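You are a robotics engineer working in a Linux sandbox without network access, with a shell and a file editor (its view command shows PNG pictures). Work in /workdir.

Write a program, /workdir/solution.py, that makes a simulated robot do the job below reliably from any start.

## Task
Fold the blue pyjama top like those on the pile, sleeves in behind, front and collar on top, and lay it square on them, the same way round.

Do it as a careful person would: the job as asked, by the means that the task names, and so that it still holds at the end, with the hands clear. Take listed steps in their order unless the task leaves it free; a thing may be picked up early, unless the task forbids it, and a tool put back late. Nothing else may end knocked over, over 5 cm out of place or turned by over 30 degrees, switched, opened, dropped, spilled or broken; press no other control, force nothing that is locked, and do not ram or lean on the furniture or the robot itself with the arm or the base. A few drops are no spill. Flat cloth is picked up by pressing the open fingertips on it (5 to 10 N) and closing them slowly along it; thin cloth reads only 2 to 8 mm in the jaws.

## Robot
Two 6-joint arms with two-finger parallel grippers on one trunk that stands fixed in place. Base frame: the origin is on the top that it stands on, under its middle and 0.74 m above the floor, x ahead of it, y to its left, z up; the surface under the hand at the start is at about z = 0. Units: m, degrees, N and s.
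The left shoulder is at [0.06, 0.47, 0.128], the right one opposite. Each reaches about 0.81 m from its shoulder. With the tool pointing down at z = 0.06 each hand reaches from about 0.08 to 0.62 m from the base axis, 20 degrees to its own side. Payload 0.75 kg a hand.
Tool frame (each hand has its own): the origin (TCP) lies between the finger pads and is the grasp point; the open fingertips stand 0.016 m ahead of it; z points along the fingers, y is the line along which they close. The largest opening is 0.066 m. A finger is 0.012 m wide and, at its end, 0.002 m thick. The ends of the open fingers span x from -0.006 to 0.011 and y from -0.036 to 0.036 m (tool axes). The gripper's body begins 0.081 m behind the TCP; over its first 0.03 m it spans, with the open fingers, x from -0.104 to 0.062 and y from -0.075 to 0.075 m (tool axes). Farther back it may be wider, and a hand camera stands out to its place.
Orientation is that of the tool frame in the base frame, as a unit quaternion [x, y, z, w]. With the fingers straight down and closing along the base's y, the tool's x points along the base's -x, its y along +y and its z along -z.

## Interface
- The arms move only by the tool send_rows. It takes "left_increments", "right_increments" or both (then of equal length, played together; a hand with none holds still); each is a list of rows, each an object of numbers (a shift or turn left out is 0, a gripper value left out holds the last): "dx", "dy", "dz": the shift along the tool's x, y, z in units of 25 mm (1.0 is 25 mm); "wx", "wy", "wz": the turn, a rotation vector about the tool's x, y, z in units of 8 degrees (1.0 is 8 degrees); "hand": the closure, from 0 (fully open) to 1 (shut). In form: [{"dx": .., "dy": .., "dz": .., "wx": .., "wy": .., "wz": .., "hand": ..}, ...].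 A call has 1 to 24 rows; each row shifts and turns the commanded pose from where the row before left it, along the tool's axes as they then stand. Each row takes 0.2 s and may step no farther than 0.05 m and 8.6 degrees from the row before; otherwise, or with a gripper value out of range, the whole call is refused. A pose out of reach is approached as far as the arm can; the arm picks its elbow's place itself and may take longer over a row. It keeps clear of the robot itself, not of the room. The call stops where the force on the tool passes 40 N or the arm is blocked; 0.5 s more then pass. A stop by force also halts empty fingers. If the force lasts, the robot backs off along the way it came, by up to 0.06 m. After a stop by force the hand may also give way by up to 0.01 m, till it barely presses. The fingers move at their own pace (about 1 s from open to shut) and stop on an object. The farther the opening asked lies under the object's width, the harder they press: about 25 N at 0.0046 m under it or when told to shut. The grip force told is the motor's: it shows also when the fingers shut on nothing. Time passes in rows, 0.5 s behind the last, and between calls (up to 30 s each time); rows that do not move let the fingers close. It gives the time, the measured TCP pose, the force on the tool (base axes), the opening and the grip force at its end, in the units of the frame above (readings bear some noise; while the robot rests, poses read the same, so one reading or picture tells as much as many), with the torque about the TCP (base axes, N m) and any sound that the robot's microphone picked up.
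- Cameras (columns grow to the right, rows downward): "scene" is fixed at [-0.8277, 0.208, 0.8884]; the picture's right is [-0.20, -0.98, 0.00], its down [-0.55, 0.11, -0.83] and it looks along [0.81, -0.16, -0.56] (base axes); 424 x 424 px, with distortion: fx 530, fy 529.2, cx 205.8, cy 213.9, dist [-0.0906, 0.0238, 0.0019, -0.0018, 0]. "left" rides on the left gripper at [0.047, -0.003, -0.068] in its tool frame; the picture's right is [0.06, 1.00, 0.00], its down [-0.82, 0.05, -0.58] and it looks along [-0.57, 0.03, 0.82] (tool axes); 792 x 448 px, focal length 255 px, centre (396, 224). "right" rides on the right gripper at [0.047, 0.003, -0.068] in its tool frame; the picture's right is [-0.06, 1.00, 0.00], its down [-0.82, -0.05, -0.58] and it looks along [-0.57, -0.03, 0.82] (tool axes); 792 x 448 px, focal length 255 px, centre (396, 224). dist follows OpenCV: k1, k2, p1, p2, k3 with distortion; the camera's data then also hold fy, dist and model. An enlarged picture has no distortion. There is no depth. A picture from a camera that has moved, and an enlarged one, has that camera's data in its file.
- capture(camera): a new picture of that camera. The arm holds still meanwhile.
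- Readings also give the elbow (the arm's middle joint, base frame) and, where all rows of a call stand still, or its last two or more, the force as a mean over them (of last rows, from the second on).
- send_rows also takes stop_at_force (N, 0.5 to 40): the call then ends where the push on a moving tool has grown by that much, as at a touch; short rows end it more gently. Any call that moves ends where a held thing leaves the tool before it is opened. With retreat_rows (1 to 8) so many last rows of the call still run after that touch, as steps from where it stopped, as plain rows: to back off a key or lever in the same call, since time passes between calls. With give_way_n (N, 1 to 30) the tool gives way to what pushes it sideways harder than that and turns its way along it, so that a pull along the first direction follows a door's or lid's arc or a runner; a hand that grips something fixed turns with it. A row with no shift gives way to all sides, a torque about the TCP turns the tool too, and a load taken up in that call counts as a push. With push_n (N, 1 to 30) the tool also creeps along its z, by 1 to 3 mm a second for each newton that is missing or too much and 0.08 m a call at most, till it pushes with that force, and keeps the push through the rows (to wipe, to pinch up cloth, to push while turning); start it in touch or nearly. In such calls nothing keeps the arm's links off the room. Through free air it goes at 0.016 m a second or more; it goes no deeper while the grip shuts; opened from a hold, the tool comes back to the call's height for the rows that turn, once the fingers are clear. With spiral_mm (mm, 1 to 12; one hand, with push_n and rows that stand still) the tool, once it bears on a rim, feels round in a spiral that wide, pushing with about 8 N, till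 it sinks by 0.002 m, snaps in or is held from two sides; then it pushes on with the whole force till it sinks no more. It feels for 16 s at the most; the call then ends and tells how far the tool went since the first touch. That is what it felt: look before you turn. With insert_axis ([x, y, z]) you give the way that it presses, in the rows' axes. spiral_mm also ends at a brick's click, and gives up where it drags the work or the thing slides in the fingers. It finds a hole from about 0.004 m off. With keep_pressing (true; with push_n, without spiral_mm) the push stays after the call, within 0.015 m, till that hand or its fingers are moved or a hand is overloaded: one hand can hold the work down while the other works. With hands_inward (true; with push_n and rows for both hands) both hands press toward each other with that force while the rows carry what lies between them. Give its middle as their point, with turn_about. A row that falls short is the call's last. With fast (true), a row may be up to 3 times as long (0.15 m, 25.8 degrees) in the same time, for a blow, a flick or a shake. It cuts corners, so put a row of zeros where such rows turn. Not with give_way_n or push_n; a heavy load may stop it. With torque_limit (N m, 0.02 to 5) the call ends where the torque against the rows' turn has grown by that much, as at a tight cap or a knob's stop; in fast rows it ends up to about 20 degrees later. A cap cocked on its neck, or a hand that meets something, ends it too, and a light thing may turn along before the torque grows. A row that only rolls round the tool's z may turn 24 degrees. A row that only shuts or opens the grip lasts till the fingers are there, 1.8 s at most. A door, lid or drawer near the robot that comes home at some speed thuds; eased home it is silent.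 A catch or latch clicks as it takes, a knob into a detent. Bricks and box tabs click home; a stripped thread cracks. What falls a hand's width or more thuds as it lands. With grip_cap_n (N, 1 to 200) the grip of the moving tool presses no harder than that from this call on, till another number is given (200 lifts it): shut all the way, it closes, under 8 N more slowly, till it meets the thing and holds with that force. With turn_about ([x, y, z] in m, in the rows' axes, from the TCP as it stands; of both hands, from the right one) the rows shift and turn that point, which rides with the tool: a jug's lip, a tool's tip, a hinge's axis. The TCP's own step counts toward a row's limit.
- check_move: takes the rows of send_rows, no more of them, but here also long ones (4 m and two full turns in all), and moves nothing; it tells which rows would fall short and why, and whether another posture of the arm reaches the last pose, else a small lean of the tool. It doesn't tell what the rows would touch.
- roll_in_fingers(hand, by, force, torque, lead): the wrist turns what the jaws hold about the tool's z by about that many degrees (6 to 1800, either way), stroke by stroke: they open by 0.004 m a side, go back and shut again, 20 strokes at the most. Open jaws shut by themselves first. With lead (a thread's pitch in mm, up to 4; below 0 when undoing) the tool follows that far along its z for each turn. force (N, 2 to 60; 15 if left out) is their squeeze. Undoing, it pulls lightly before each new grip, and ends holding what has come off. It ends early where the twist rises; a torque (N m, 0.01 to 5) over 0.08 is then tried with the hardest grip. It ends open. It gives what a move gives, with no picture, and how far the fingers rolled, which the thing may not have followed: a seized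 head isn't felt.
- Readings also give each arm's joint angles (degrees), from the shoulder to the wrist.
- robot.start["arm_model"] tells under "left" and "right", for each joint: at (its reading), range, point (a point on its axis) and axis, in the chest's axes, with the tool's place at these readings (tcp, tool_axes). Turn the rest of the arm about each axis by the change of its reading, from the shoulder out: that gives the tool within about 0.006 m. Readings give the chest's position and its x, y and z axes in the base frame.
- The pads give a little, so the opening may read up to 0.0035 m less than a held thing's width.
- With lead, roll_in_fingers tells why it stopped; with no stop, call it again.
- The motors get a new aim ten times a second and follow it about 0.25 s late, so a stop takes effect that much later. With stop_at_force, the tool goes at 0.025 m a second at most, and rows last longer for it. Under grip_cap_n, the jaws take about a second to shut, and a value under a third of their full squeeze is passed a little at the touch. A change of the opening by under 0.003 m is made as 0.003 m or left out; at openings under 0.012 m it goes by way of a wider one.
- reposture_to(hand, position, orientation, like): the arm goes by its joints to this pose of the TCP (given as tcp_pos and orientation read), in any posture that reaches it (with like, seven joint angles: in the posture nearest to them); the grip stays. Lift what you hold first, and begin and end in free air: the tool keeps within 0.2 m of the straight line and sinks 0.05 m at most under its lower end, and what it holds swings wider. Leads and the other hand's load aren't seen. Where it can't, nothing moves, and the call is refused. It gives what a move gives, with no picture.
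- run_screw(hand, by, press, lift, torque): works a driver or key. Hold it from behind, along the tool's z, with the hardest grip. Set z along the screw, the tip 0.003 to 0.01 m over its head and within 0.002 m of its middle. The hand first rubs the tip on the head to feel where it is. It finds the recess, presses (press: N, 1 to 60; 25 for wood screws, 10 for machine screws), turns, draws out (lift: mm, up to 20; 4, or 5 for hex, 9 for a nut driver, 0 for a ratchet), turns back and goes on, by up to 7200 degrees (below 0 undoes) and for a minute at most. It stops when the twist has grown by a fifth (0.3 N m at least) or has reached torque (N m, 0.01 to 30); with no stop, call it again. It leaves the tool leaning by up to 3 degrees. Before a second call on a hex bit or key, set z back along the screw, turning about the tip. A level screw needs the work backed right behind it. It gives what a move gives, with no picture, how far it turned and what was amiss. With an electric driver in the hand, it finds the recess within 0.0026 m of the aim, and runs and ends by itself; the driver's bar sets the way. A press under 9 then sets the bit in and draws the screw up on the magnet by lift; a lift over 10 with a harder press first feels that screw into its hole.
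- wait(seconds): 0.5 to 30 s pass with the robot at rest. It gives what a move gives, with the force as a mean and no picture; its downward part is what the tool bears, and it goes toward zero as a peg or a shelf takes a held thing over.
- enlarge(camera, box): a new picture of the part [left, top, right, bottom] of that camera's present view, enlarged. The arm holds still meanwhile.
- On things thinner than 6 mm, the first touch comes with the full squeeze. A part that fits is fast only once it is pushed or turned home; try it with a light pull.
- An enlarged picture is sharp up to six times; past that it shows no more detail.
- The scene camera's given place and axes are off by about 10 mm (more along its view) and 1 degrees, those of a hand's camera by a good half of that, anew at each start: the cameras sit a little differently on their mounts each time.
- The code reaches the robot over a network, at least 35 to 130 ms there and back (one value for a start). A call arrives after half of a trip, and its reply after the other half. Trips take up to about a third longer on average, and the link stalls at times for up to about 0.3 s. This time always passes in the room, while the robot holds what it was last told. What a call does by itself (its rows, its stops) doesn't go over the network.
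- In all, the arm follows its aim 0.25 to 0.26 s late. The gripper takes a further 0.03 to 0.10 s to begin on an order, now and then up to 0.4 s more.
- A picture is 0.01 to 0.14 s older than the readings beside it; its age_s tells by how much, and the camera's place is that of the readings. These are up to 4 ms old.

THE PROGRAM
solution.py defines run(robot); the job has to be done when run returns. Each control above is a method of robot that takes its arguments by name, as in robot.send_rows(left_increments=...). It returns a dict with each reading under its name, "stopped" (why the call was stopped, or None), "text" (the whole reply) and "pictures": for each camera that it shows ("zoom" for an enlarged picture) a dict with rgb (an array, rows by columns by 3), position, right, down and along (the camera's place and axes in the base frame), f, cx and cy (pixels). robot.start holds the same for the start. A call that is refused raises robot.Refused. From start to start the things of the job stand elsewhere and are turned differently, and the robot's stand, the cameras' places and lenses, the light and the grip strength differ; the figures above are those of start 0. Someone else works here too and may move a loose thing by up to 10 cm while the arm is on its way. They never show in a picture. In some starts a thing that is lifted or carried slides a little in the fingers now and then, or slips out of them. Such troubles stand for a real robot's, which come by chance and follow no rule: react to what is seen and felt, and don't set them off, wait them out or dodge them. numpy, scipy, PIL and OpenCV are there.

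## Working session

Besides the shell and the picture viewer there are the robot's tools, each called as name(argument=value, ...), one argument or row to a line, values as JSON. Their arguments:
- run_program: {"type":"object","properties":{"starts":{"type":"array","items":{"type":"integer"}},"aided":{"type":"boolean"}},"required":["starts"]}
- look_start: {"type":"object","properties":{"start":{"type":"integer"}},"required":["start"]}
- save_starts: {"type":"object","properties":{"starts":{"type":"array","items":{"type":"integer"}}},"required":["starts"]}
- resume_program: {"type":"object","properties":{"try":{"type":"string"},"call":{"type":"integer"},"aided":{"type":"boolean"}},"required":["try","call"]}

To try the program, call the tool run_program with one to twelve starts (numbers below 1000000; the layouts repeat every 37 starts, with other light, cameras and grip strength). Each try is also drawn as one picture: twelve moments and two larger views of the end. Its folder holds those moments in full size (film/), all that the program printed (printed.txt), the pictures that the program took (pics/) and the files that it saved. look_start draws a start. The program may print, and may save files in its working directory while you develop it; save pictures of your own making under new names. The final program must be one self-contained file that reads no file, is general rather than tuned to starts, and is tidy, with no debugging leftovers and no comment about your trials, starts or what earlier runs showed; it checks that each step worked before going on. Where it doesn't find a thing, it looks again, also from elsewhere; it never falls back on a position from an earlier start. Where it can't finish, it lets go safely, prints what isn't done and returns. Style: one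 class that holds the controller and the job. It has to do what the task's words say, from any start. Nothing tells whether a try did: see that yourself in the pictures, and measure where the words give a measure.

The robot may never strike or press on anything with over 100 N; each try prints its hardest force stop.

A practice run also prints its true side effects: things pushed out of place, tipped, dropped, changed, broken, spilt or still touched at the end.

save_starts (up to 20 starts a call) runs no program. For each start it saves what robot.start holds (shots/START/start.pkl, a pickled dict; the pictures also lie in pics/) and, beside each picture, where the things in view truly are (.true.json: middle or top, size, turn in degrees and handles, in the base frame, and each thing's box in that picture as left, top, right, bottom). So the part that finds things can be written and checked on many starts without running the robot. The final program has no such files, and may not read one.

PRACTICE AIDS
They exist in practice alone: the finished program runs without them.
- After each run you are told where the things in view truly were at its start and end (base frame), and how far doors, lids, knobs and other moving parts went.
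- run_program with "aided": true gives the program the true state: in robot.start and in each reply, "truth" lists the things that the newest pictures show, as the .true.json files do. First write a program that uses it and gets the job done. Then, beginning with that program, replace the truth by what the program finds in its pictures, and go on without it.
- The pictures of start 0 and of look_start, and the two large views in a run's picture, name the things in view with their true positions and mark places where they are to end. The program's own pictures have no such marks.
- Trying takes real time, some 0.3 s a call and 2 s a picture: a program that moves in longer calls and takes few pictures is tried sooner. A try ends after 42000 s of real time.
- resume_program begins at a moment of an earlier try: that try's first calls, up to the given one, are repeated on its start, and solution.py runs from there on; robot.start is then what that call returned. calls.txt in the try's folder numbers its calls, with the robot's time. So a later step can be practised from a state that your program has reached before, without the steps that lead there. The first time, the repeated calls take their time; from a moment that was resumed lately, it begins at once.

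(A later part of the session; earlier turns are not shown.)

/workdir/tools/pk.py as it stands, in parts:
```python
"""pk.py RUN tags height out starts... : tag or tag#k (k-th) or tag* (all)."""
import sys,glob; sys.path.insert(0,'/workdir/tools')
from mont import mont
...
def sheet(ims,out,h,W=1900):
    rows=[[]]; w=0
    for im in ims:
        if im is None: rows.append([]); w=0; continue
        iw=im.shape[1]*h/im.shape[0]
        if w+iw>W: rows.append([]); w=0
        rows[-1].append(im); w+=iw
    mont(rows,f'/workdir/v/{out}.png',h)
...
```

View /workdir/v/a.png

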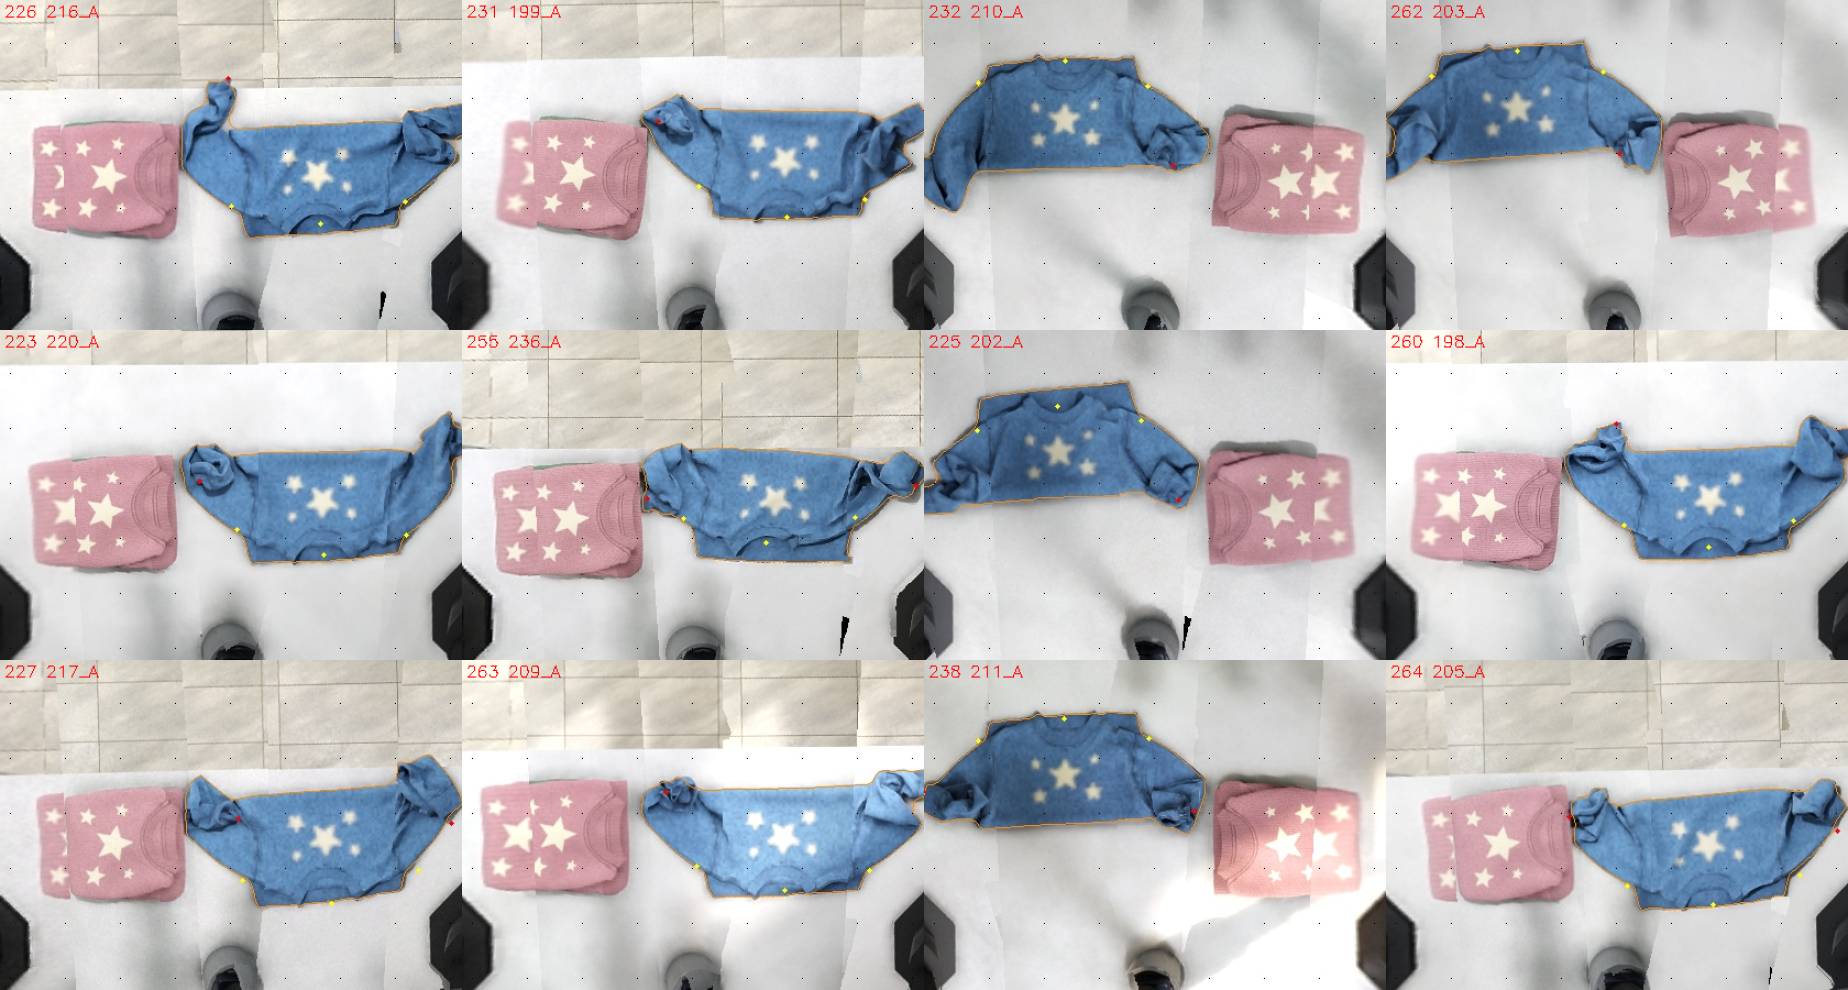

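```bash
cd /workdir && cat > tools/tv.py <<'E'
"""tv.py RUN k out starts: the top views of the k-th end picture, large"""
import sys,glob,cv2; sys.path.insert(0,'/workdir/tools')
from pk import sheet
run,k,out=sys.argv[1],int(sys.argv[2]),sys.argv[3]; ims=[]
for s in sys.argv[4:]:
    fs=sorted(glob.glob(f'/workdir/runs/{run}_start{s}/s*_end.jpg'))
    if not fs: continue
    im=cv2.imread(fs[min(k,len(fs)-1)])[20:320,20:320].copy(); cv2.putText(im,s,(3,16),0,0.6,(0,0,255),2); ims.append(im)
sheet(ims,out,310)
E
python3 tools/tv.py 022 0 a 233 232 226 223 247 238 227 231 225 245 255 235;  python3 tools/tv.py 024 0 b 226 231 232 262 223 255 225 260 227 263 238 264; sed -n 64,69p src_022/a_head.py
```

```text
HANG = [(0.0, 0.15, 0.545, 0.02, 0.0), (0.005, 0.1, 0.545, 0.02, 0.0)]
PLEATS = [[(0.01, 0.1, 0.515, 0.02, 0.0), (0.09, 0.09, 0.415, 0.02, 0.0)],
          [(-0.04, 0.05, 0.29, 0.02, -0.005), (-0.132, 0.025, 0.215, 0.02, -0.015)],
          [(-0.1, 0.018, 0.205, 0.02, -0.012), (-0.022, 0.008, 0.175, 0.012, -0.006)],
          [(0.048, 0.0, 0.115, 0.005, 0.0), (0.083, 0.0, 0.06, 0.0, 0.0), (0.092, 0.0, 0.04, 0.0, 0.0)]]
SWEEP, TUCK_DEPTH, TUCK_LEAN = 0.015, 0.012, 40
```

View /workdir/v/a.png

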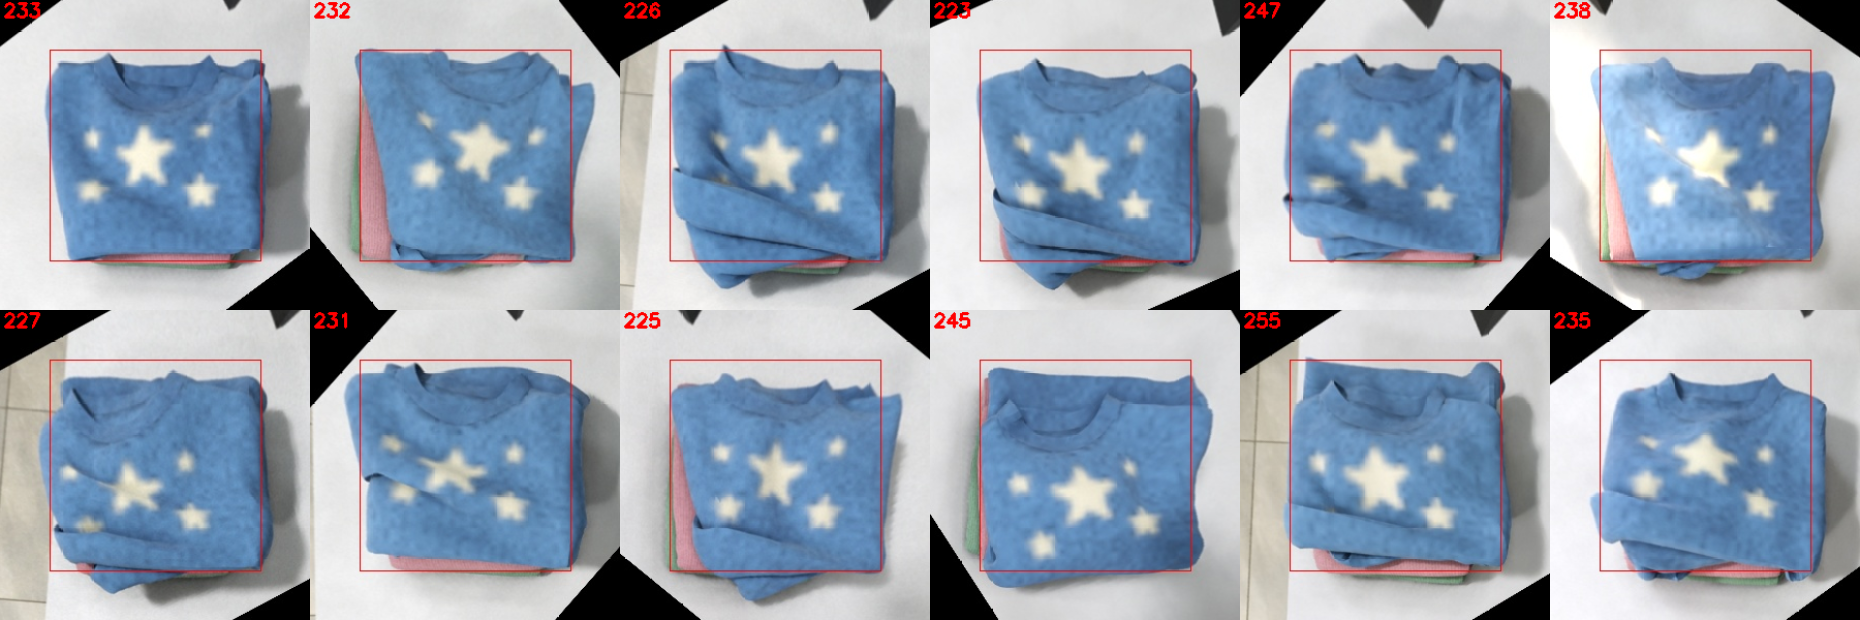

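View /workdir/v/b.png

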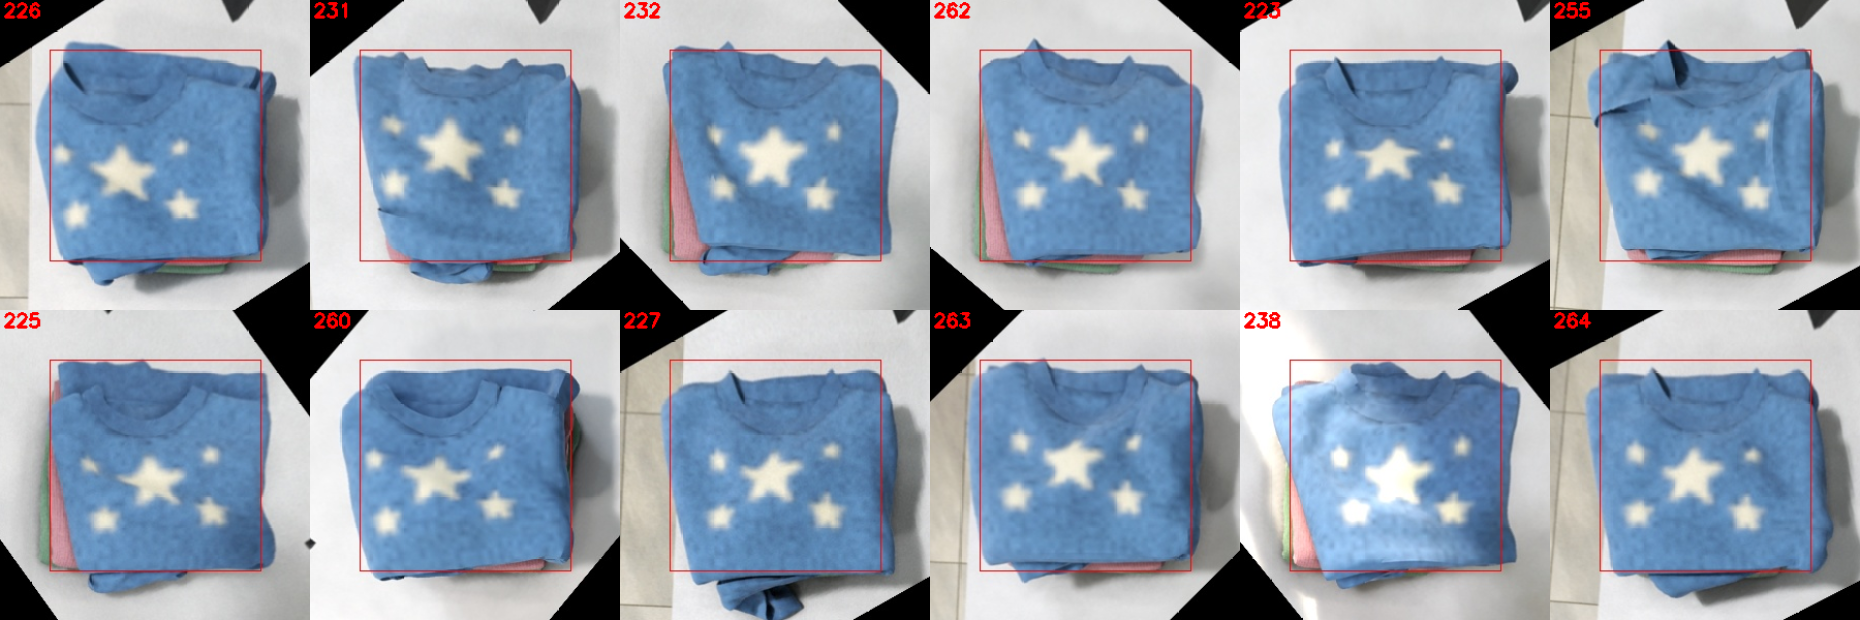

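```bash
cd /workdir && for s in 226 231 232 262 223 255 225 260 227 263 238 264; do echo "== $s"; grep -E "^\[(pinch|z2|z4|pat)" runs/024_start$s/log.txt | sed -E 's/#[0-9]+ //; s/F\[[^]]*\]//g; s/ +/ /g' | cut -c1-170; done | head -90
```

```text
== 226
[pinch True] t=207.8 wall=441 | l [ 0.154 -0.042 0.019] e[-1. 4. 7.] g4.9 | r [ 0.217 -0.262 0.017] e[ 0. -1. 8.] g5.1
[pinch True] t=243.1 wall=980 | l [ 0.247 -0.069 0.022] e[5. 4. 7.] g4.3 | r [ 0.247 -0.247 0.024] e[ 1. -1. 8.] g1.9
[pinch True] t=273.6 wall=1212 | l [ 0.331 -0.048 0.021] e[5. 3. 8.] g7.0 | r [ 0.183 -0.051 0.021] e[ 2. 0. 11.] g3.8
[z2] t=288.5 wall=1469 | l [0.387 0.278 0.28 ] e[-3. 5. 2.] g4.6 | r [0.375 0.119 0.264] e[-5. -0. -1.] g3.5
[z4] t=293.2 wall=1558 | l [0.162 0.285 0.104] e[3. 4. 6.] g4.6 | r [0.164 0.125 0.084] e[ -0. -4. -13.] g3.5
== 231
[pinch True] t=173.7 wall=302 | l [0.219 0.032 0.018] e[-0. -0. 0.] g5.3 | r [ 0.322 -0.164 0.016] e[ 0. -0. 0.] g4.3
[pinch True] t=208.9 wall=882 | l [ 0.274 -0.079 0.022] e[ 2. -1. 9.] g5.5 | r [ 0.273 -0.256 0.02 ] e[5. 3. 9.] g7.4
[pinch True] t=240.2 wall=1139 | l [ 0.358 -0.064 0.02 ] e[ 2. -5. 9.] g5.9 | r [ 0.215 -0.056 0.021] e[ 4. 3. 13.] g2.9
[z2] t=254.6 wall=1354 | l [0.397 0.246 0.271] e[-2. 2. -7.] g3.4 | r [0.371 0.094 0.269] e[-4. -2. 3.] g2.5
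[z4] t=259.2 wall=1453 | l [0.174 0.273 0.094] e[ 4. -2. -3.] g3.4 | r [0.164 0.126 0.107] e[ 3. 0. 11.] g2.5
[pat] t=287.2 wall=1547 | l [0.205 0.272 0.073] e[ 3. -3. 1.] g49.0 | r [ 0.327 -0.523 0.358] e[-3. -3. -2.] g65.9
[pat] t=290.6 wall=1594 | l [0.306 0.266 0.077] e[ 4. -3. 5.] g49.7 | r [ 0.327 -0.523 0.358] e[-3. -3. -2.] g65.9
[pat] t=294.0 wall=1635 | l [0.185 0.199 0.073] e[ 3. -2. 1.] g49.1 | r [ 0.327 -0.523 0.358] e[-3. -3. -2.] g65.9
== 232
[pinch True] t=179.6 wall=305 | l [0.144 0.159 0.018] e[2. 2. 8.] g2.9 | r [ 0.205 -0.06 0.018] e[ 2. -2. 8.] g4.6
[pinch True] t=213.1 wall=811 | l [0.377 0.247 0.02 ] e[4. 1. 9.] g5.3 | r [0.384 0.076 0.023] e[ 4. 3. 10.] g3.8
[pinch True] t=243.6 wall=1057 | l [0.442 0.055 0.019] e[4. 4. 8.] g5.0 | r [0.289 0.054 0.023] e[ 0. 6. 11.] g6.3
[z2] t=257.8 wall=1295 | l [ 0.141 -0.127 0.266] e[-0. 2. -0.] g3.4 | r [ 0.124 -0.278 0.277] e[1. 4. 1.] g3.6
[z4] t=262.4 wall=1396 | l [ 0.355 -0.149 0.095] e[-2. 5. -1.] g3.4 | r [ 0.351 -0.305 0.103] e[-2. 3. 7.] g3.6
== 262
[pinch True] t=176.6 wall=363 | l [0.086 0.276 0.018] e[ 1. -0. 8.] g3.0 | r [0.268 0.13 0.022] e[ 1. -6. 6.] g6.7
[pinch True] t=211.0 wall=925 | l [0.386 0.268 0.019] e[1. 1. 8.] g2.2 | r [0.404 0.091 0.025] e[ 4. -0. 9.] g2.9
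[pinch True] t=242.3 wall=1207 | l [0.467 0.076 0.019] e[1. 3. 8.] g6.1 | r [0.317 0.069 0.025] e[ 3. 2. 12.] g4.5
[z2] t=257.8 wall=1472 | l [ 0.125 -0.129 0.268] e[0. 1. 2.] g2.9 | r [ 0.133 -0.285 0.279] e[ 2. -1. 2.] g4.0
[z4] t=262.4 wall=1561 | l [ 0.341 -0.115 0.095] e[-2. 4. -2.] g2.9 | r [ 0.361 -0.273 0.1 ] e[-2. -1. 4.] g4.0
== 223
[pinch True] t=217.3 wall=360 | l [ 0.274 -0.073 0.019] e[-0. -0. 0.] g5.0 | r [ 0.372 -0.28 0.018] e[ 0. -0. -0.] g4.3
[pinch True] t=249.4 wall=843 | l [ 0.254 -0.079 0.023] e[ 2. -5. 10.] g3.1 | r [ 0.258 -0.255 0.022] e[3. 1. 8.] g2.9
[pinch True] t=286.6 wall=1130 | l [ 0.335 -0.06 0.021] e[ -1. -10. 8.] g6.4 | r [ 0.19 -0.059 0.022] e[ 2. -0. 11.] g7.1
[z2] t=302.5 wall=1424 | l [0.377 0.28 0.276] e[-4. -3. -1.] g4.6 | r [0.376 0.128 0.268] e[-6. -3. 4.] g3.1
[z4] t=307.7 wall=1546 | l [0.151 0.27 0.098] e[ 1. -6. 0.] g4.5 | r [0.165 0.121 0.087] e[ -1. -5. -10.] g3.1
[pat] t=338.0 wall=1654 | l [0.182 0.271 0.075] e[ 0. -8. 3.] g49.4 | r [ 0.33 -0.527 0.365] e[ 0. -7. 5.] g65.9
[pat] t=341.5 wall=1700 | l [0.281 0.283 0.078] e[-0. -6. 6.] g49.3 | r [ 0.33 -0.527 0.365] e[-0. -7. 5.] g65.9
[pat] t=345.1 wall=1734 | l [0.175 0.196 0.074] e[ 0. -6. 2.] g49.7 | r [ 0.33 -0.527 0.365] e[-0. -7. 5.] g65.9
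== 255
[pinch True] t=216.6 wall=512 | l [ 0.113 -0.017 0.021] e[-0. 1. 8.] g8.3 | r [ 0.149 -0.237 0.018] e[ 1. -1. 8.] g4.3
[pinch True] t=266.9 wall=1291 | l [ 0.252 -0.057 0.023] e[ 3. -0. 8.] g4.4 | r [ 0.273 -0.239 0.021] e[15. 2. 9.] g1.8
[pinch True] t=301.9 wall=1603 | l [ 0.349 -0.047 0.021] e[-0. -1. 8.] g6.8 | r [ 0.205 -0.034 0.021] e[10. 3. 17.] g6.6
[z2] t=316.7 wall=1798 | l [0.361 0.278 0.278] e[-6. 1. 1.] g4.4 | r [0.365 0.125 0.271] e[-1. -0. 7.] g3.9
[z4] t=321.4 wall=1855 | l [0.138 0.273 0.102] e[ 2. -1. 4.] g4.3 | r [0.158 0.123 0.087] e[ 7. 1. -9.] g3.9
[pat] t=354.8 wall=1961 | l [0.168 0.273 0.075] e[-1. -1. 3.] g49.0 | r [ 0.328 -0.524 0.366] e[-2. -4. 6.] g65.9
[pat] t=358.3 wall=1983 | l [0.268 0.281 0.08 ] e[ 0. -1. 8.] g49.0 | r [ 0.328 -0.524 0.366] e[-2. -4. 6.] g65.9
[pat] t=361.7 wall=2006 | l [0.16 0.197 0.078] e[-1. -1. 6.] g49.0 | r [ 0.327 -0.524 0.366] e[-3. -4. 6.] g65.9
== 225
[pinch True] t=176.4 wall=364 | l [0.089 0.275 0.017] e[1. 2. 8.] g4.3 | r [0.269 0.129 0.02 ] e[ 1. -3. 7.] g6.7
[pinch True] t=220.4 wall=1103 | l [0.37 0.261 0.019] e[0. 2. 9.] g2.4 | r [0.388 0.085 0.023] e[ 5. -2. 8.] g2.4
[pinch True] t=252.2 wall=1374 | l [0.441 0.068 0.019] e[2. 3. 8.] g4.1 | r [0.297 0.064 0.023] e[ 3. -1. 12.] g6.2
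[z2] t=267.9 wall=1611 | l [ 0.131 -0.135 0.265] e[ 1. 1. -1.] g3.8 | r [ 0.132 -0.286 0.281] e[ 2. -2. 4.] g3.8
[z4] t=272.6 wall=1684 | l [ 0.347 -0.13 0.097] e[-1. 1. 0.] g3.8 | r [ 0.363 -0.282 0.106] e[ 0. -3. 10.] g3.8
[pat] t=299.9 wall=1742 | l [0.332 0.525 0.358] e[ 2. 5. -2.] g65.8 | r [ 0.333 -0.279 0.083] e[ 2. -3. 11.] g49.9
[pat] t=303.2 wall=1767 | l [0.332 0.525 0.358] e[ 2. 5. -2.] g65.8 | r [ 0.234 -0.285 0.083] e[ 3. 0. 11.] g49.9
[pat] t=306.6 wall=1791 | l [0.331 0.525 0.358] e[ 1. 5. -2.] g65.8 | r [ 0.341 -0.202 0.083] e[ 2. -2. 11.] g49.9
== 260
[pinch True] t=182.9 wall=430 | l [ 0.28 -0.073 0.018] e[-5. 0. 8.] g6.6 | r [ 0.374 -0.282 0.017] e[ 4. -1. 7.] g4.3
[pinch True] t=214.3 wall=924 | l [ 0.257 -0.079 0.022] e[4. 2. 8.] g2.0 | r [ 0.264 -0.255 0.021] e[6. 1. 8.] g2.0
[pinch True] t=250.0 wall=1184 | l [ 0.34 -0.059 0.019] e[4. 1. 9.] g7.4 | r [ 0.194 -0.062 0.021] e[ 6. 1. 14.] g6.2
[z2] t=264.9 wall=1426 | l [0.388 0.272 0.28 ] e[-5. 0. 3.] g2.7 | r [0.375 0.123 0.267] e[-1. -0. 2.] g2.7
[z4] t=269.8 wall=1521 | l [0.167 0.295 0.102] e[3. 2. 4.] g2.7 | r [0.166 0.142 0.086] e[ 5. -1. -11.] g2.7
== 227
[pinch True] t=205.2 wall=440 | l [ 0.118 -0.103 0.018] e[-6. 4. 7.] g6.4 | r [ 0.161 -0.322 0.018] e[0. 2. 8.] g3.8
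[pinch True] t=239.4 wall=941 | l [ 0.231 -0.083 0.022] e[5. 4. 7.] g6.4 | r [ 0.241 -0.261 0.021] e[-1. 1. 8.] g4.9
[pinch True] t=270.2 wall=1194 | l [ 0.315 -0.061 0.02 ] e[1. 3. 8.] g6.4 | r [ 0.17 -0.068 0.022] e[ 2. 3. 12.] g4.1
[z2] t=284.8 wall=1436 | l [0.368 0.269 0.283] e[-8. 2. 6.] g4.3 | r [0.37 0.118 0.265] e[-3. -2. 0.] g3.8
[z4] t=289.6 wall=1532 | l [0.146 0.27 0.108] e[ 1. 3. 10.] g4.3 | r [0.16 0.117 0.104] e[ 2. -1. 8.] g3.8
[pat] t=318.2 wall=1629 | l [0.176 0.271 0.083] e[-2. 5. 11.] g49.0 | r [ 0.336 -0.524 0.36 ] e[ 6. -4. -0.] g65.8
[pat] t=321.6 wall=1663 | l [0.274 0.276 0.085] e[-3. 2. 13.] g49.0 | r [ 0.335 -0.524 0.36 ] e[ 5. -4. -0.] g65.8
[pat] t=325.0 wall=1687 | l [0.167 0.19 0.084] e[-2. 0. 12.] g49.0 | r [ 0.335 -0.524 0.36 ] e[ 5. -4. -0.] g65.8
== 263
[pinch True] t=192.1 wall=454 | l [ 0.149 -0.046 0.019] e[-2. 3. 7.] g6.1 | r [ 0.216 -0.261 0.017] e[ 1. -3. 7.] g5.1
[pinch True] t=223.7 wall=929 | l [ 0.249 -0.077 0.022] e[8. 1. 8.] g3.5 | r [ 0.25 -0.253 0.022] e[3. 1. 8.] g3.8
[pinch True] t=255.7 wall=1118 | l [ 0.326 -0.059 0.02 ] e[ 5. -2. 9.] g5.0 | r [ 0.176 -0.054 0.021] e[ 3. 4. 12.] g4.5
[z2] t=270.2 wall=1384 | l [0.386 0.289 0.278] e[-4. -3. 1.] g4.0 | r [0.383 0.143 0.264] e[-3. 1. -0.] g3.8
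[z4] t=274.8 wall=1475 | l [0.164 0.293 0.104] e[ 4. -1. 6.] g3.8 | r [0.172 0.145 0.101] e[2. 1. 5.] g3.8
[pat] t=302.9 wall=1551 | l [0.197 0.297 0.077] e[ 5. -0. 5.] g49.8 | r [ 0.332 -0.521 0.361] e[ 2. -1. 1.] g65.8
[pat] t=306.5 wall=1592 | l [0.294 0.303 0.082] e[ 3. -2. 10.] g49.8 | r [ 0.332 -0.52 0.361] e[ 2. -0. 1.] g65.8
[pat] t=309.8 wall=1626 | l [0.184 0.219 0.08 ] e[ 2. -2. 8.] g49.8 | r [ 0.331 -0.52 0.36 ] e[ 1. -0. 0.] g65.8
== 238
[pinch True] t=194.4 wall=434 | l [0.153 0.263 0.018] e[ 2. -1. 9.] g5.1 | r [0.169 0.037 0.016] e[ 3. -5. 7.] g4.3
[pinch True] t=227.8 wall=947 | l [0.386 0.244 0.02 ] e[ 2. -0. 8.] g6.7 | r [0.394 0.071 0.021] e[ 4. -1. 8.] g2.9
[pinch True] t=258.9 wall=1215 | l [0.452 0.058 0.019] e[4. 4. 8.] g5.4 | r [0.299 0.052 0.021] e[ 1. 1. 11.] g5.6
[z2] t=274.8 wall=1504 | l [ 0.128 -0.132 0.261] e[ 1. 3. -5.] g3.3 | r [ 0.122 -0.284 0.279] e[0. 3. 1.] g4.3
[z4] t=279.6 wall=1620 | l [ 0.345 -0.138 0.1 ] e[-1. 3. 4.] g3.3 | r [ 0.354 -0.295 0.104] e[-1. 1. 8.] g4.3
== 264
[pinch True] t=187.6 wall=422 | l [ 0.118 -0.099 0.018] e[-4. 6. 6.] g4.0 | r [ 0.161 -0.324 0.017] e[4. 0. 8.] g3.6
[pinch True] t=221.2 wall=916 | l [ 0.223 -0.076 0.022] e[3. 6. 6.] g4.8 | r [ 0.233 -0.255 0.023] e[6. 1. 8.] g2.0
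[pinch True] t=250.9 wall=1192 | l [ 0.306 -0.052 0.02 ] e[1. 4. 8.] g3.6 | r [ 0.158 -0.063 0.021] e[ 3. 3. 13.] g5.6
[z2] t=265.3 wall=1452 | l [0.366 0.275 0.279] e[-6. 4. 2.] g3.2 | r [0.37 0.125 0.266] e[-5. 4. 1.] g3.2
[z4] t=269.7 wall=1542 | l [0.141 0.265 0.103] e[1. 2. 5.] g3.2 | r [0.161 0.112 0.086] e[ 1. 2. -11.] g3.2
```

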